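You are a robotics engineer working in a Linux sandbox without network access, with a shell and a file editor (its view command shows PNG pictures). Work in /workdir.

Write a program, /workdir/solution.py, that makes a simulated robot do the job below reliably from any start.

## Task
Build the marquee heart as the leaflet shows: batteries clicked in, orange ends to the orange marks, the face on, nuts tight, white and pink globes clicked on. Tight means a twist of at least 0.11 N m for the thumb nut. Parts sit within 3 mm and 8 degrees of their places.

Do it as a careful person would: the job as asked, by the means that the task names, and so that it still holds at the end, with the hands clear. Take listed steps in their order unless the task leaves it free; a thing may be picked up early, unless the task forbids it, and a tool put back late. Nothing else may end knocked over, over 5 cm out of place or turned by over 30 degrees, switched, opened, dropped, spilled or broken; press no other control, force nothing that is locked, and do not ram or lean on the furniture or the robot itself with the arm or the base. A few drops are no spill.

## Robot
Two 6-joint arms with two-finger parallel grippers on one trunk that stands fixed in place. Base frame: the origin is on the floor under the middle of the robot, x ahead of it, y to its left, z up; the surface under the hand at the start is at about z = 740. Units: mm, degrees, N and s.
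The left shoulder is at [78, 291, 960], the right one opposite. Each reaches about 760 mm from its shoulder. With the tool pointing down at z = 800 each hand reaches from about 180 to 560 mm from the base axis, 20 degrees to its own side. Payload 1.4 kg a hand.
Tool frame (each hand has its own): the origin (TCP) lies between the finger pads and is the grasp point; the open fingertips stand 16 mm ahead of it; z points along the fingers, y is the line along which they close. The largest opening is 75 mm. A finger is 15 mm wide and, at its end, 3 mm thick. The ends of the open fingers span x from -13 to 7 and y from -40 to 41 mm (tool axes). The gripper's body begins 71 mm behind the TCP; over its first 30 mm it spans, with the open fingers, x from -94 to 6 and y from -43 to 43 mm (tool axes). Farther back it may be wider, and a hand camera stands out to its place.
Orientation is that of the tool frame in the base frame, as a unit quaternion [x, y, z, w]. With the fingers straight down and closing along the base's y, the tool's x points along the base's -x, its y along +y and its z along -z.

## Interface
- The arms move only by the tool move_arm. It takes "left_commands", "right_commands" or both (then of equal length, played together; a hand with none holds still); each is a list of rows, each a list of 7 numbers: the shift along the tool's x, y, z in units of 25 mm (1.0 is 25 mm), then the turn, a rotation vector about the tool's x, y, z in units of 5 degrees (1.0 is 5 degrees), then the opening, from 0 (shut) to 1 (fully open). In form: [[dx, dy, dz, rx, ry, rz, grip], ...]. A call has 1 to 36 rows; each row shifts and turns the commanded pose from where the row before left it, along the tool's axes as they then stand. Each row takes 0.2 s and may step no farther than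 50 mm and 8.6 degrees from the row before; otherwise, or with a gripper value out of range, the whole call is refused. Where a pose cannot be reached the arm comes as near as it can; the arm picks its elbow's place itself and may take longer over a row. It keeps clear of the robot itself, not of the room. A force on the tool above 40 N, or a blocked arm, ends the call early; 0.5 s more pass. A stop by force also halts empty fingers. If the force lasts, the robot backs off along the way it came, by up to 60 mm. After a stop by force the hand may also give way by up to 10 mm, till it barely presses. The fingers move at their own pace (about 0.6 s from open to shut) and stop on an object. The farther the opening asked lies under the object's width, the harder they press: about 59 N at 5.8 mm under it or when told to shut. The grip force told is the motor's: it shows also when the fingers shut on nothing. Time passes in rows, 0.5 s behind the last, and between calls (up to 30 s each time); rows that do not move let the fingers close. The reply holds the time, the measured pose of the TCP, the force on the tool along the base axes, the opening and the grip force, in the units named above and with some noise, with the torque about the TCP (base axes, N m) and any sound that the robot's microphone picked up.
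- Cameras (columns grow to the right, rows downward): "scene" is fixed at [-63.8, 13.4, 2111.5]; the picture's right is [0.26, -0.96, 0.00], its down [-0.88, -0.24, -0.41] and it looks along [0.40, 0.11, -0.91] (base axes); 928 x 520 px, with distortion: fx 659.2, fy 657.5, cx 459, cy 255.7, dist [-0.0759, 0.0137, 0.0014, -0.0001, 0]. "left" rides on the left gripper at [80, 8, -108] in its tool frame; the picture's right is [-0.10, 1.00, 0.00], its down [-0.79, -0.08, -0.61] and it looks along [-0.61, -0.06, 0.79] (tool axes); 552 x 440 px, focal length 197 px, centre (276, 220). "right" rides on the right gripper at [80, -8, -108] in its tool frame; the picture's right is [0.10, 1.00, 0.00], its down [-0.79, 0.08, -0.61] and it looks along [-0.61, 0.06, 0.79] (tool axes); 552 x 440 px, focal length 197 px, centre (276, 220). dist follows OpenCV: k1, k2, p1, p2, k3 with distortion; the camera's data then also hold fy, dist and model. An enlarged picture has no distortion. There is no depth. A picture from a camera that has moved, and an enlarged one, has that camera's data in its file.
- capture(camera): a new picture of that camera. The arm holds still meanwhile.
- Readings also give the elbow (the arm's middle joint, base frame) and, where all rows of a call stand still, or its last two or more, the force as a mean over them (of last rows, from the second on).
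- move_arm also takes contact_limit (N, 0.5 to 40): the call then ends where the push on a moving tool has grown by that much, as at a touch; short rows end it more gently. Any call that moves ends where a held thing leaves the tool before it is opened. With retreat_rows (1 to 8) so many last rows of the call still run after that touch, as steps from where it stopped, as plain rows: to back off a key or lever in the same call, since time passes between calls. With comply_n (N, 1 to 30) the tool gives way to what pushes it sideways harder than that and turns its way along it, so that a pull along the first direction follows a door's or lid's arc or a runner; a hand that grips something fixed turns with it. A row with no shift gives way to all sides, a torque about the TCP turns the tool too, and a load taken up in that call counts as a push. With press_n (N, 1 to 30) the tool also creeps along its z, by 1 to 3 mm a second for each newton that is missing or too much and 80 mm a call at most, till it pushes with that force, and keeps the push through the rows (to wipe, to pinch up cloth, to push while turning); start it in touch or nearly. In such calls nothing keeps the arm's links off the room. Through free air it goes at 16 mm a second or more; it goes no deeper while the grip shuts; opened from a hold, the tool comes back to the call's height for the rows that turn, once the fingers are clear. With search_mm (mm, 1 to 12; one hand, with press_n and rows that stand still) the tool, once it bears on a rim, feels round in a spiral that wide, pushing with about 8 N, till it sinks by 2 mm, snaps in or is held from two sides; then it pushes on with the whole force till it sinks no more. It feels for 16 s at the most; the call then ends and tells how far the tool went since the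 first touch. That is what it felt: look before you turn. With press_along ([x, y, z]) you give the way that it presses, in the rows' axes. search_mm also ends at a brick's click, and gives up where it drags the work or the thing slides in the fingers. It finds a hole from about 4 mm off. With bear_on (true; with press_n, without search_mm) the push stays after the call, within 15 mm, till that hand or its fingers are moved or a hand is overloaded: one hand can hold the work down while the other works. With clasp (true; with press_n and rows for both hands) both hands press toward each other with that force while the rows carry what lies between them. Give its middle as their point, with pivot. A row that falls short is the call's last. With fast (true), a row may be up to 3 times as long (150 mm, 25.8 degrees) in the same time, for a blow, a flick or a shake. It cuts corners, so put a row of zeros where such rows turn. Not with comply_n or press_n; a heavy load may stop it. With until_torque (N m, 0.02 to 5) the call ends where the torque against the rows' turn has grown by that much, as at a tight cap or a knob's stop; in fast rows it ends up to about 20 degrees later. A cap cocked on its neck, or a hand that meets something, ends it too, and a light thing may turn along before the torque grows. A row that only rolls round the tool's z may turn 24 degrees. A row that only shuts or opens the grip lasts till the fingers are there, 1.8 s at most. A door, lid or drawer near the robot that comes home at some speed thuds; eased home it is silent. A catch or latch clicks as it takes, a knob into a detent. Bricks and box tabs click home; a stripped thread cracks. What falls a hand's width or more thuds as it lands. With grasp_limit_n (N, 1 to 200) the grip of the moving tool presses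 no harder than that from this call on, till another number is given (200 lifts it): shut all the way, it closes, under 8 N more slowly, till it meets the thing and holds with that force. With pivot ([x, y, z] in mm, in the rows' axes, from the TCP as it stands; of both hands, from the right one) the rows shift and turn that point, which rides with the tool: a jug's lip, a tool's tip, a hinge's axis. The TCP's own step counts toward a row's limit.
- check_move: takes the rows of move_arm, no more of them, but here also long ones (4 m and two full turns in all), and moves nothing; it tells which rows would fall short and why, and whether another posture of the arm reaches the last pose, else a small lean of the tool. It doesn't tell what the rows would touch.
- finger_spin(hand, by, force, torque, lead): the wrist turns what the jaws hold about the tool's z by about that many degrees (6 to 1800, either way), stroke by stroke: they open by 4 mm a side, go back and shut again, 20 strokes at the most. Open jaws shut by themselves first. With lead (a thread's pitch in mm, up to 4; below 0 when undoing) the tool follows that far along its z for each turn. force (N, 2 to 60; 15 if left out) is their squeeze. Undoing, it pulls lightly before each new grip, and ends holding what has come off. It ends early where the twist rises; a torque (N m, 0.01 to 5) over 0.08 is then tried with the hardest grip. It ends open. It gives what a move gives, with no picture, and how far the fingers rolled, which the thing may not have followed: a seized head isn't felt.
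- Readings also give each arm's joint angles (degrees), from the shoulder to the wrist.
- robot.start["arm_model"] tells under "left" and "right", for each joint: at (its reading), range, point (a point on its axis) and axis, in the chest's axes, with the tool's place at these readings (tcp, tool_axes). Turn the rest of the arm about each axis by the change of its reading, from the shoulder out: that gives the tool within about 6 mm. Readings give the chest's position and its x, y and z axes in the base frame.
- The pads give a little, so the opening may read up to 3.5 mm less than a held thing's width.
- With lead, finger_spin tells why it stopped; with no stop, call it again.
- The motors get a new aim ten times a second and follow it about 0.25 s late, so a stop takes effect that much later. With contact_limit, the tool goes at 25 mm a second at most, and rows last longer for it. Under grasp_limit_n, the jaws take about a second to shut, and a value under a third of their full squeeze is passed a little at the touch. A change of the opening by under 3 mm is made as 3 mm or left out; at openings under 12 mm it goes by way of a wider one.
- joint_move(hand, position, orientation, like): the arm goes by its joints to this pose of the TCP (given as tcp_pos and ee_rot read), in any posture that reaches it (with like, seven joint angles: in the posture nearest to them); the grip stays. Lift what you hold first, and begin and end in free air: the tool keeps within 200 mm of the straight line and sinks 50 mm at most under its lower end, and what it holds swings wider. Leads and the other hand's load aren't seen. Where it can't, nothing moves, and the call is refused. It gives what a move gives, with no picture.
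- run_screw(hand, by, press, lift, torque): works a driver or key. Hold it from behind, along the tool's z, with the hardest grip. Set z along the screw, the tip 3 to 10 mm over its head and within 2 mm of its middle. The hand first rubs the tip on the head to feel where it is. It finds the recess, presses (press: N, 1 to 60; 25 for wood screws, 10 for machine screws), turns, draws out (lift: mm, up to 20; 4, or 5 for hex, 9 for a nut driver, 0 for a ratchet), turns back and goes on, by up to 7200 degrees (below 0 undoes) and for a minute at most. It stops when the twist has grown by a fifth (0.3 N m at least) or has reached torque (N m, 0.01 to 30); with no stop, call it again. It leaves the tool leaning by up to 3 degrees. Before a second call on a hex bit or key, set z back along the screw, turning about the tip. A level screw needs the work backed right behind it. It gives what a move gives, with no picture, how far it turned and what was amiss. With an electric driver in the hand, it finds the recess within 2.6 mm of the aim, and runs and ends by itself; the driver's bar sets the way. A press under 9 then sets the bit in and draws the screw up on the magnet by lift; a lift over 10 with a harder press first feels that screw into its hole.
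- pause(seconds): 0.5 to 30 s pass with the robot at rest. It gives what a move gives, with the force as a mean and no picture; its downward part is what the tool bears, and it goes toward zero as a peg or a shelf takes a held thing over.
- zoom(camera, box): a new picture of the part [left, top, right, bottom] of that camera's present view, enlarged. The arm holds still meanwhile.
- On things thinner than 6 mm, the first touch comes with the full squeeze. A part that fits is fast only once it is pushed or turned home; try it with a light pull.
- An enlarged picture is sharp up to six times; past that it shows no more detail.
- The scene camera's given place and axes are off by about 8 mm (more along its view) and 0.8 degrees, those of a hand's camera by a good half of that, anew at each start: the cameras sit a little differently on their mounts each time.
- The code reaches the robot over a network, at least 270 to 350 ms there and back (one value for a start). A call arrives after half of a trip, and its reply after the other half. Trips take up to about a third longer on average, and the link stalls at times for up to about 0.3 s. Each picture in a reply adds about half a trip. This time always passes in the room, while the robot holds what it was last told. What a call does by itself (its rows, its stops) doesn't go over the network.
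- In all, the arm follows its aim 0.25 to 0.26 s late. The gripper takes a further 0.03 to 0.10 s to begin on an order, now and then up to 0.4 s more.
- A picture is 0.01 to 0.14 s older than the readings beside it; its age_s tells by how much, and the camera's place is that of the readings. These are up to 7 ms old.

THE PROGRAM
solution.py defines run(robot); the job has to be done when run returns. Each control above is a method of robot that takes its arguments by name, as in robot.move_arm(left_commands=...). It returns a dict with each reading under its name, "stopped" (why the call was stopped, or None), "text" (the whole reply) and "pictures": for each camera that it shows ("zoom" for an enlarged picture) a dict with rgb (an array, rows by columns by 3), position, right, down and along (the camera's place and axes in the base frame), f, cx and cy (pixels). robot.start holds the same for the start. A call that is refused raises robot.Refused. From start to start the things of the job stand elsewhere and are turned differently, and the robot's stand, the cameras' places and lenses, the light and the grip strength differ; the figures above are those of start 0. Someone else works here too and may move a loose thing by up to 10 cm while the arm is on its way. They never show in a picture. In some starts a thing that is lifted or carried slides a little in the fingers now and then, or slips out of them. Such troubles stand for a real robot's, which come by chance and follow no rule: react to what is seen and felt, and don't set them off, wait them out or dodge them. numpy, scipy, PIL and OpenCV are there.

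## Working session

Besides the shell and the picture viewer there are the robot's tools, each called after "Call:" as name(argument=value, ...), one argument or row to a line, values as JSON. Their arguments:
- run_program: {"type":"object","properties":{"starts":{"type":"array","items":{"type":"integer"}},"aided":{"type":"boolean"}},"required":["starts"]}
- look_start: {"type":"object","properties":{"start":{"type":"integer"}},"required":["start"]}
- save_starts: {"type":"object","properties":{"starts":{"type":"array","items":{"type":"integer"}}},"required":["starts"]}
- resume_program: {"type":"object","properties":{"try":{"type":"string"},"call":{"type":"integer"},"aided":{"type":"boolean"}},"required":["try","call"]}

Start 0 reads:
time: 0.0
left_tcp_pos: [296.2, 152.3, 1022.3]
left_ee_rot: [0.003, 1.0, 0.004, -0.001]
left_ft_force: [0.4, -0.4, -0.8]
left_wrist_torque: [0.03, -0.03, -0.01]
left_grip_width: 74.9
left_grasp_force: 0.1
left_joint angles: [28.0, 10.9, 0.0, 83.0, 86.5, 90.3, 27.7]
left_elbow: [122.0, 267.0, 1219.2]
right_tcp_pos: [300.1, -146.7, 984.4]
right_ee_rot: [0.002, 1.0, 0.004, 0.001]
right_ft_force: [-0.1, -0.3, 0.3]
right_wrist_torque: [0.02, 0.0, 0.0]
right_grip_width: 74.9
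right_grasp_force: 0.0
right_joint angles: [28.2, 10.8, 0.0, 91.7, 77.2, 89.7, 28.3]
right_elbow: [121.2, -267.2, 1218.9]
chest position: [-0.1, -0.1, 959.9]
chest axes: [[1.0, 0.0, 0.0], [0.0, 1.0, 0.0], [0.0, 0.0, 1.0]]
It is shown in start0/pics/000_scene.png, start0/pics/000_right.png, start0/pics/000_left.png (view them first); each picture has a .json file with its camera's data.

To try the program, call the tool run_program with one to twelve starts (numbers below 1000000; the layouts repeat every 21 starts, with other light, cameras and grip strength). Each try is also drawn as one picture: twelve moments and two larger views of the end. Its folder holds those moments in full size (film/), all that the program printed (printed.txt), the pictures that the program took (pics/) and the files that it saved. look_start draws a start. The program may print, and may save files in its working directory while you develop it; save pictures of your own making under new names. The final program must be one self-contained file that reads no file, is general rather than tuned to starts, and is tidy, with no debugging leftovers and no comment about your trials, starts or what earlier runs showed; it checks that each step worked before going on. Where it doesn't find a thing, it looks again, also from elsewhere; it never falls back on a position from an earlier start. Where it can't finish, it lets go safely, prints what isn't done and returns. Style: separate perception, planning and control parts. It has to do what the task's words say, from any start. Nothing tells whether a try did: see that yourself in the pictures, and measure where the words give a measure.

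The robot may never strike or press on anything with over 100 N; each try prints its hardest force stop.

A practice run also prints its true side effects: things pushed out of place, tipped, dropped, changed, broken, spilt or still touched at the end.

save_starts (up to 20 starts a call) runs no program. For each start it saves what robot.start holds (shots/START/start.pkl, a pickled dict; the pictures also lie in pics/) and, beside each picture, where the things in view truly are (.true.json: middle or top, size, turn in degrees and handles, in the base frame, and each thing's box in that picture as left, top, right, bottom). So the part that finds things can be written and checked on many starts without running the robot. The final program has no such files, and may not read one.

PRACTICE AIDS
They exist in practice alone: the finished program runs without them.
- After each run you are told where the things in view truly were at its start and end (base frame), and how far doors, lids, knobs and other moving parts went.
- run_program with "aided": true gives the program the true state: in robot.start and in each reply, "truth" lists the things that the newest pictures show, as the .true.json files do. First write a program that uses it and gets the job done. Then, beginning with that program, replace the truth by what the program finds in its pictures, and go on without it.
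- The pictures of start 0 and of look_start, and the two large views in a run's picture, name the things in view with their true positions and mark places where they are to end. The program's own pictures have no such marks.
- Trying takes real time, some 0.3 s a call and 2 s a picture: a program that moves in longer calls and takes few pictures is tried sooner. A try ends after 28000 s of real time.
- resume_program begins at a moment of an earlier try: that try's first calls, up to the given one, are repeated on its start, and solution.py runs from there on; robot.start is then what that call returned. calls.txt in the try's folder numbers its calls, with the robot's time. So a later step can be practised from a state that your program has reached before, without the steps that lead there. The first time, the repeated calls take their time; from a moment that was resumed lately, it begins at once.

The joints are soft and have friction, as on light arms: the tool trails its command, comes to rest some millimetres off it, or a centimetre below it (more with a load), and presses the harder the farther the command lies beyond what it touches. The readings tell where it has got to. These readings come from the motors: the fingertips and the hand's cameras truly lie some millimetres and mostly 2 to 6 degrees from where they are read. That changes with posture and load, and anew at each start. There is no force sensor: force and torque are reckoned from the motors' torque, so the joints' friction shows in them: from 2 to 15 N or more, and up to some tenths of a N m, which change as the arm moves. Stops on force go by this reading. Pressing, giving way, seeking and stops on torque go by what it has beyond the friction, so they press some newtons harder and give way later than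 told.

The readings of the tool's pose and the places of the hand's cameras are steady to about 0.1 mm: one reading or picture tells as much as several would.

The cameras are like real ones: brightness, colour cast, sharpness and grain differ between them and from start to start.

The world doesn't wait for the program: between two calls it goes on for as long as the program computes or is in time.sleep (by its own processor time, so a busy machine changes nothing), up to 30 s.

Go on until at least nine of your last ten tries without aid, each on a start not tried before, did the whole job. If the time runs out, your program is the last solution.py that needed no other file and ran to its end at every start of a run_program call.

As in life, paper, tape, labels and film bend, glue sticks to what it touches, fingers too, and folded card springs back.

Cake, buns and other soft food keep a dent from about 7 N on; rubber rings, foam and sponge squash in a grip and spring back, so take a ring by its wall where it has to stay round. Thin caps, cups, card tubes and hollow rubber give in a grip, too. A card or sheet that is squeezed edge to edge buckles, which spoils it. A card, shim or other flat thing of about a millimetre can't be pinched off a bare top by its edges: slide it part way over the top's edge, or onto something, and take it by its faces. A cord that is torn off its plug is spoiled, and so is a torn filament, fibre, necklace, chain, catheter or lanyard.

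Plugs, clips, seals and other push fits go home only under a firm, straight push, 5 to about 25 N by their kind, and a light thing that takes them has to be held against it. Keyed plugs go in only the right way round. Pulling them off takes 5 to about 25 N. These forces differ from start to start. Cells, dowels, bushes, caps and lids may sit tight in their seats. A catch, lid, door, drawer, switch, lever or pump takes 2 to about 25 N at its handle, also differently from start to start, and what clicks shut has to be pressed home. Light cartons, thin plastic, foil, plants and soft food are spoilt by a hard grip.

```bash
cd /workdir && ls -laR . | head -50 && cat start0/pics/*.json; nproc; free -g; python3 -c "import sys; print(sys.version)"; pip list 2>/dev/null | head -80
```

```text
.:
total 16
drwxr-xr-x  4 agent agent 4096 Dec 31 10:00 .
drwxr-xr-x 22 root  root  4096 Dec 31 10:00 ..
drwxr-xr-x  2 agent agent 4096 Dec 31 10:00 pics
drwxr-xr-x  3 agent agent 4096 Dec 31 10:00 start0

./pics:
total 8
drwxr-xr-x 2 agent agent 4096 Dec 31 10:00 .
drwxr-xr-x 4 agent agent 4096 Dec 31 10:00 ..

./start0:
total 12
drwxr-xr-x 3 agent agent 4096 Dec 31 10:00 .
drwxr-xr-x 4 agent agent 4096 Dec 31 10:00 ..
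drwxr-xr-x 2 agent agent 4096 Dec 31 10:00 pics

./start0/pics:
total 1308
drwxr-xr-x 2 agent agent   4096 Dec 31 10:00 .
drwxr-xr-x 3 agent agent   4096 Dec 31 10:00 ..
-rw-r--r-- 1 agent agent    196 Jan  1  1970 000_left.json
-rw-r--r-- 1 agent agent 304095 Jan  1  1970 000_left.png
-rw-r--r-- 1 agent agent    195 Jan  1  1970 000_right.json
-rw-r--r-- 1 agent agent 319183 Jan  1  1970 000_right.png
-rw-r--r-- 1 agent agent    273 Jan  1  1970 000_scene.json
-rw-r--r-- 1 agent agent 690820 Jan  1  1970 000_scene.png
{"position": [217.4, 160.5, 1130.0], "right": [0.1026, 0.9947, 0.0076], "down": [0.7886, -0.086, 0.6089], "along": [0.6064, -0.0565, -0.7932], "f": 197.0, "cx": 276.0, "cy": 220.0, "age_s": 0.077}{"position": [220.3, -155.7, 1091.3], "right": [-0.094, 0.9956, 0.007], "down": [0.7861, 0.0699, 0.6141], "along": [0.6109, 0.0632, -0.7892], "f": 197.0, "cx": 276.0, "cy": 220.0, "age_s": 0.076}{"position": [-63.8, 13.4, 2111.5], "right": [0.2647, -0.9643, 0.0], "down": [-0.8784, -0.2411, -0.4127], "along": [0.398, 0.1093, -0.9109], "f": 659.2, "cx": 459.0, "cy": 255.7, "fy": 657.5, "dist": [-0.0759, 0.0137, 0.0014, -0.0001, 0], "model": "radial", "age_s": 0.075}2
               total        used        free      shared  buff/cache   available
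Mem:               3           0           3           0           0           3
Swap:              0           0           0
3.13.15 (main, Aug  5 2026, 12:25:43) [GCC 15.3.0]
```

View /workdir/start0/pics/000_scene.png

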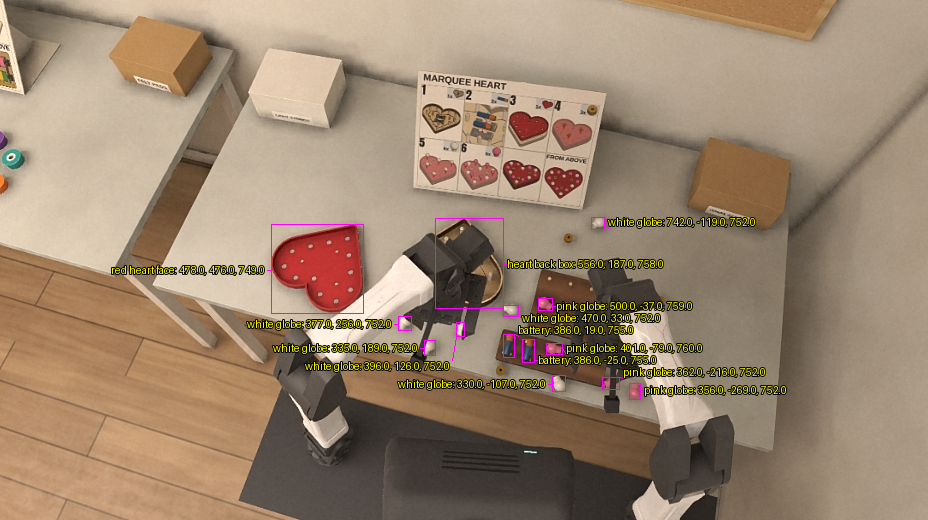

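View /workdir/start0/pics/000_right.png

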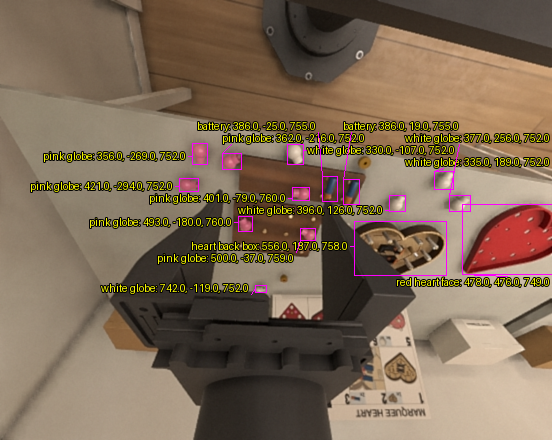

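View /workdir/start0/pics/000_left.png

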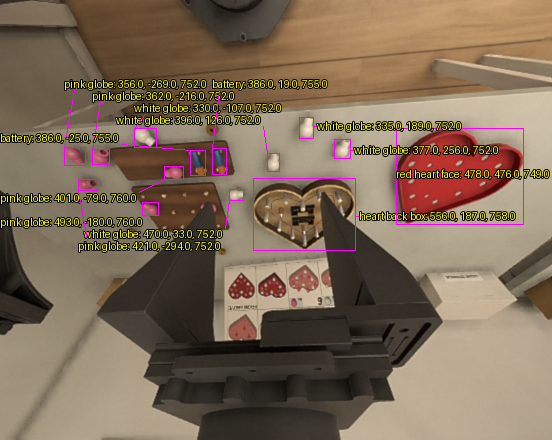

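Call:
save_starts(
  starts=[0,1,2,3,4,5,6,7,8,9],
)

```text
shots/0: start.pkl, pics/000_scene.true.json, pics/000_right.true.json, pics/000_left.true.json
shots/1: start.pkl, pics/000_scene.true.json, pics/000_right.true.json, pics/000_left.true.json
shots/2: start.pkl, pics/000_scene.true.json, pics/000_right.true.json, pics/000_left.true.json
shots/3: start.pkl, pics/000_scene.true.json, pics/000_right.true.json, pics/000_left.true.json
shots/4: start.pkl, pics/000_scene.true.json, pics/000_right.true.json, pics/000_left.true.json
shots/5: start.pkl, pics/000_scene.true.json, pics/000_right.true.json, pics/000_left.true.json
shots/6: start.pkl, pics/000_scene.true.json, pics/000_right.true.json, pics/000_left.true.json
shots/7: start.pkl, pics/000_scene.true.json, pics/000_right.true.json, pics/000_left.true.json
shots/8: start.pkl, pics/000_scene.true.json, pics/000_right.true.json, pics/000_left.true.json
shots/9: start.pkl, pics/000_scene.true.json, pics/000_right.true.json, pics/000_left.true.json
```

```bash
cd /workdir && ls -R shots | head -40; cat shots/0/pics/*scene*.true.json; python3 -c "
import numpy, scipy, cv2, PIL; print(numpy.__version__, scipy.__version__, cv2.__version__, PIL.__version__)"; python3 -c "import torch" ; python3 -c "import matplotlib"; python3 -c "import sklearn"; which gcc g++
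```

```text
shots:
0
1
2
3
4
5
6
7
8
9

shots/0:
pics
start.pkl

shots/0/pics:
000_left.json
000_left.png
000_left.true.json
000_right.json
000_right.png
000_right.true.json
000_scene.json
000_scene.png
000_scene.true.json

shots/1:
pics
start.pkl

shots/1/pics:
000_left.json
000_left.png
000_left.true.json
000_right.json
000_right.png
000_right.true.json
000_scene.json
000_scene.png
{"time_s": 0.0, "things": [{"name": "heart back box", "centre": [556.0, 187.0, 758.0], "size": [236.0, 214.0, 37.0], "yaw": 93.0, "tilt": 0, "foot_top_z": [740.0, 777.0], "box": [435, 218, 503, 308]}, {"name": "red heart face", "centre": [478.0, 476.0, 749.0], "size": [236.0, 214.0, 18.0], "yaw": 71.0, "tilt": 0, "foot_top_z": [740.0, 758.0], "box": [271, 224, 363, 313]}, {"name": "white globe", "centre": [335.0, 189.0, 752.0], "size": [24.0, 24.0, 32.0], "yaw": 165.0, "tilt": 75, "foot_top_z": [736.0, 767.0], "box": [424, 340, 435, 355]}, {"name": "pink globe", "centre": [493.0, -180.0, 760.0], "size": [24.0, 24.0, 32.0], "yaw": 10.0, "tilt": 91, "foot_top_z": [748.0, 773.0]}, {"name": "white globe", "centre": [470.0, 33.0, 752.0], "size": [24.0, 24.0, 32.0], "yaw": 81.0, "tilt": 75, "foot_top_z": [736.0, 767.0], "box": [503, 305, 518, 316]}, {"name": "pink globe", "centre": [401.0, -79.0, 760.0], "size": [24.0, 24.0, 32.0], "yaw": 93.0, "tilt": 91, "foot_top_z": [748.0, 773.0], "box": [546, 343, 562, 354]}, {"name": "white globe", "centre": [396.0, 126.0, 752.0], "size": [24.0, 24.0, 32.0], "yaw": 163.0, "tilt": 75, "foot_top_z": [736.0, 767.0], "box": [456, 322, 464, 336]}, {"name": "pink globe", "centre": [421.0, -294.0, 752.0], "size": [24.0, 24.0, 32.0], "yaw": -86.0, "tilt": 91, "foot_top_z": [740.0, 765.0]}, {"name": "white globe", "centre": [330.0, -107.0, 752.0], "size": [24.0, 24.0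, 32.0], "yaw": -143.0, "tilt": 91, "foot_top_z": [740.0, 765.0], "box": [552, 375, 565, 391]}, {"name": "pink globe", "centre": [362.0, -216.0, 752.0], "size": [24.0, 24.0, 32.0], "yaw": -124.0, "tilt": 96, "foot_top_z": [736.0, 769.0], "box": [602, 377, 619, 389]}, {"name": "white globe", "centre": [377.0, 256.0, 752.0], "size": [24.0, 24.0, 32.0], "yaw": -19.0, "tilt": 91, "foot_top_z": [740.0, 765.0], "box": [398, 316, 411, 330]}, {"name": "pink globe", "centre": [356.0, -269.0, 752.0], "size": [24.0, 24.0, 32.0], "yaw": -180.0, "tilt": 91, "foot_top_z": [740.0, 765.0], "box": [629, 383, 640, 399]}, {"name": "white globe", "centre": [742.0, -119.0, 752.0], "size": [24.0, 24.0, 32.0], "yaw": -42.0, "tilt": 91, "foot_top_z": [740.0, 765.0], "box": [591, 217, 604, 229]}, {"name": "pink globe", "centre": [500.0, -37.0, 759.0], "size": [24.0, 24.0, 32.0], "yaw": -5.0, "tilt": 76, "foot_top_z": [739.0, 780.0], "box": [538, 298, 552, 310]}, {"name": "battery", "centre": [386.0, 19.0, 755.0], "size": [50.0, 14.0, 14.0], "yaw": 0.0, "tilt": 10, "foot_top_z": [747.0, 763.0], "box": [503, 334, 514, 357]}, {"name": "battery", "centre": [386.0, -25.0, 755.0], "size": [50.0, 14.0, 14.0], "yaw": 0.0, "tilt": 10, "foot_top_z": [747.0, 763.0], "box": [522, 339, 534, 362]}]}2.3.5 1.16.1 4.12.0 12.3.0Traceback (most recent call last):
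  File "<string>", line 1, in <module>
    import torch
ModuleNotFoundError: No module named 'torch'
Traceback (most recent call last):
  File "<string>", line 1, in <module>
    import matplotlib
ModuleNotFoundError: No module named 'matplotlib'
Traceback (most recent call last):
  File "<string>", line 1, in <module>
    import sklearn
ModuleNotFoundError: No module named 'sklearn'
which: no gcc in (/usr/local/sbin:/usr/local/bin:/usr/sbin:/usr/bin:/sbin:/bin)
which: no g++ in (/usr/local/sbin:/usr/local/bin:/usr/sbin:/usr/bin:/sbin:/bin)
```

Call:
save_starts(
  starts=[10,11,12,13,14,15,16,17,18,19,20],
)

```text
shots/10: start.pkl, pics/000_scene.true.json, pics/000_right.true.json, pics/000_left.true.json
shots/11: start.pkl, pics/000_scene.true.json, pics/000_right.true.json, pics/000_left.true.json
shots/12: start.pkl, pics/000_scene.true.json, pics/000_right.true.json, pics/000_left.true.json
shots/13: start.pkl, pics/000_scene.true.json, pics/000_right.true.json, pics/000_left.true.json
shots/14: start.pkl, pics/000_scene.true.json, pics/000_right.true.json, pics/000_left.true.json
shots/15: start.pkl, pics/000_scene.true.json, pics/000_right.true.json, pics/000_left.true.json
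shots/16: start.pkl, pics/000_scene.true.json, pics/000_right.true.json, pics/000_left.true.json
shots/17: start.pkl, pics/000_scene.true.json, pics/000_right.true.json, pics/000_left.true.json
shots/18: start.pkl, pics/000_scene.true.json, pics/000_right.true.json, pics/000_left.true.json
shots/19: start.pkl, pics/000_scene.true.json, pics/000_right.true.json, pics/000_left.true.json
shots/20: start.pkl, pics/000_scene.true.json, pics/000_right.true.json, pics/000_left.true.json
```

```bash
cd /workdir && python3 -c "
import pickle, numpy as np
d=pickle.load(open('shots/0/start.pkl','rb'))
for k,v in d.items():
    if k=='pictures':
        for c,p in v.items(): print(c,{kk:(vv if kk!='rgb' else vv.shape) for kk,vv in p.items()})
    else: print(k,':',v)
"
python3 -c "
from PIL import Image
for g in range(0,21,6):
    W=Image.new('RGB',(928*2,520*3))
    for i in range(6):
        s=g+i
        try: W.paste(Image.open(f'shots/{s}/pics/000_scene.png'),((i%2)*928,(i//2)*520))
        except Exception as e: pass
    W.save(f'/tmp/m{g}.png')
"
```

```text
stopped : None
text : time: 0.0
left_tcp_pos: [296.2, 152.3, 1022.3]
left_ee_rot: [0.003, 1.0, 0.004, -0.001]
left_ft_force: [0.4, -0.4, -0.8]
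left_wrist_torque: [0.03, -0.03, -0.01]
left_grip_width: 74.9
left_grasp_force: 0.1
left_joint angles: [28.0, 10.9, 0.0, 83.0, 86.5, 90.3, 27.7]
left_elbow: [122.0, 267.0, 1219.2]
right_tcp_pos: [300.1, -146.7, 984.4]
right_ee_rot: [0.002, 1.0, 0.004, 0.001]
right_ft_force: [-0.1, -0.3, 0.3]
right_wrist_torque: [0.02, 0.0, 0.0]
right_grip_width: 74.9
right_grasp_force: 0.0
right_joint angles: [28.2, 10.8, 0.0, 91.7, 77.2, 89.7, 28.3]
right_elbow: [121.2, -267.2, 1218.9]
chest position: [-0.1, -0.1, 959.9]
chest axes: [[1.0, 0.0, 0.0], [0.0, 1.0, 0.0], [0.0, 0.0, 1.0]]
time : 0.0
left_tcp_pos : [296.2, 152.3, 1022.3]
left_ee_rot : [0.003, 1.0, 0.004, -0.001]
left_ft_force : [0.4, -0.4, -0.8]
left_wrist_torque : [0.03, -0.03, -0.01]
left_grip_width : 74.9
left_grasp_force : 0.1
left_joint angles : [28.0, 10.9, 0.0, 83.0, 86.5, 90.3, 27.7]
left_elbow : [122.0, 267.0, 1219.2]
right_tcp_pos : [300.1, -146.7, 984.4]
right_ee_rot : [0.002, 1.0, 0.004, 0.001]
right_ft_force : [-0.1, -0.3, 0.3]
right_wrist_torque : [0.02, 0.0, 0.0]
right_grip_width : 74.9
right_grasp_force : 0.0
right_joint angles : [28.2, 10.8, 0.0, 91.7, 77.2, 89.7, 28.3]
right_elbow : [121.2, -267.2, 1218.9]
chest position : [-0.1, -0.1, 959.9]
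chest axes : [[1.0, 0.0, 0.0], [0.0, 1.0, 0.0], [0.0, 0.0, 1.0]]
scene {'position': array([ -63.8,   13.4, 2111.5]), 'right': array([ 0.2647, -0.9643,  0.    ]), 'down': array([-0.8784, -0.2411, -0.4127]), 'along': array([ 0.398 ,  0.1093, -0.9109]), 'f': 659.2, 'cx': 459.0, 'cy': 255.7, 'fy': 657.5, 'dist': array([-0.0759,  0.0137,  0.0014, -0.0001,  0.    ]), 'model': 'radial', 'age_s': 0.075, 'rgb': (520, 928, 3)}
right {'position': array([ 220.3, -155.7, 1091.3]), 'right': array([-0.094 ,  0.9956,  0.007 ]), 'down': array([0.7861, 0.0699, 0.6141]), 'along': array([ 0.6109,  0.0632, -0.7892]), 'f': 197.0, 'cx': 276.0, 'cy': 220.0, 'age_s': 0.076, 'rgb': (440, 552, 3)}
left {'position': array([ 217.4,  160.5, 1130. ]), 'right': array([0.1026, 0.9947, 0.0076]), 'down': array([ 0.7886, -0.086 ,  0.6089]), 'along': array([ 0.6064, -0.0565, -0.7932]), 'f': 197.0, 'cx': 276.0, 'cy': 220.0, 'age_s': 0.077, 'rgb': (440, 552, 3)}
arm_model : {'left': {'at': [27.97, 10.88, 0.0, 82.98, 86.52, 90.31, 27.71], 'range': [[-148.0, 173.0], [-88.0, 118.0], [0.0, 0.0], [2.0, 175.0], [-88.0, 88.0], [2.0, 178.0], [-118.0, 118.0]], 'point': [[60.0, 300.0, -40.9], [77.7, 290.6, 0.0], [77.7, 290.6, 0.0], [121.6, 267.2, 259.3], [341.1, 150.7, 302.6], [375.6, 132.4, 228.4], [340.6, 151.2, 193.3]], 'axis': [[0.0, 0.0, -1.0], [0.469, 0.8832, 0.0], [0.0, 0.0, 0.0], [0.469, 0.8832, 0.0], [0.469, 0.8832, 0.0], [0.8832, -0.469, -0.0067], [0.0033, -0.0079, 1.0]], 'slides': [False, False, False, False, False, False, False], 'tcp': [296.1, 152.5, 62.5], 'tool_axes': [[-1.0, 0.0045, 0.0034], [0.0046, 1.0, 0.0079], [-0.0033, 0.0079, -1.0]]}, 'right': {'at': [28.16, 10.81, 0.0, 91.72, 77.2, 89.69, 28.33], 'range': [[-148.0, 173.0], [-88.0, 118.0], [0.0, 0.0], [2.0, 175.0], [-88.0, 88.0], [2.0, 178.0], [-118.0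, 118.0]], 'point': [[60.0, -300.0, -40.9], [77.6, -290.5, 0.0], [77.6, -290.5, 0.0], [121.3, -267.2, 259.3], [343.6, -148.2, 264.7], [378.8, -129.4, 190.9], [344.0, -147.8, 155.4]], 'axis': [[0.0, 0.0, 1.0], [-0.4719, 0.8817, 0.0], [0.0, 0.0, 0.0], [-0.4719, 0.8817, 0.0], [-0.4719, 0.8817, 0.0], [-0.8816, -0.4719, -0.0048], [0.0016, 0.0071, -1.0]], 'slides': [False, False, False, False, False, False, False], 'tcp': [300.2, -146.7, 24.4], 'tool_axes': [[-1.0, 0.0029, -0.0016], [0.0029, 1.0, 0.0071], [0.0016, 0.0071, -1.0]]}}
```

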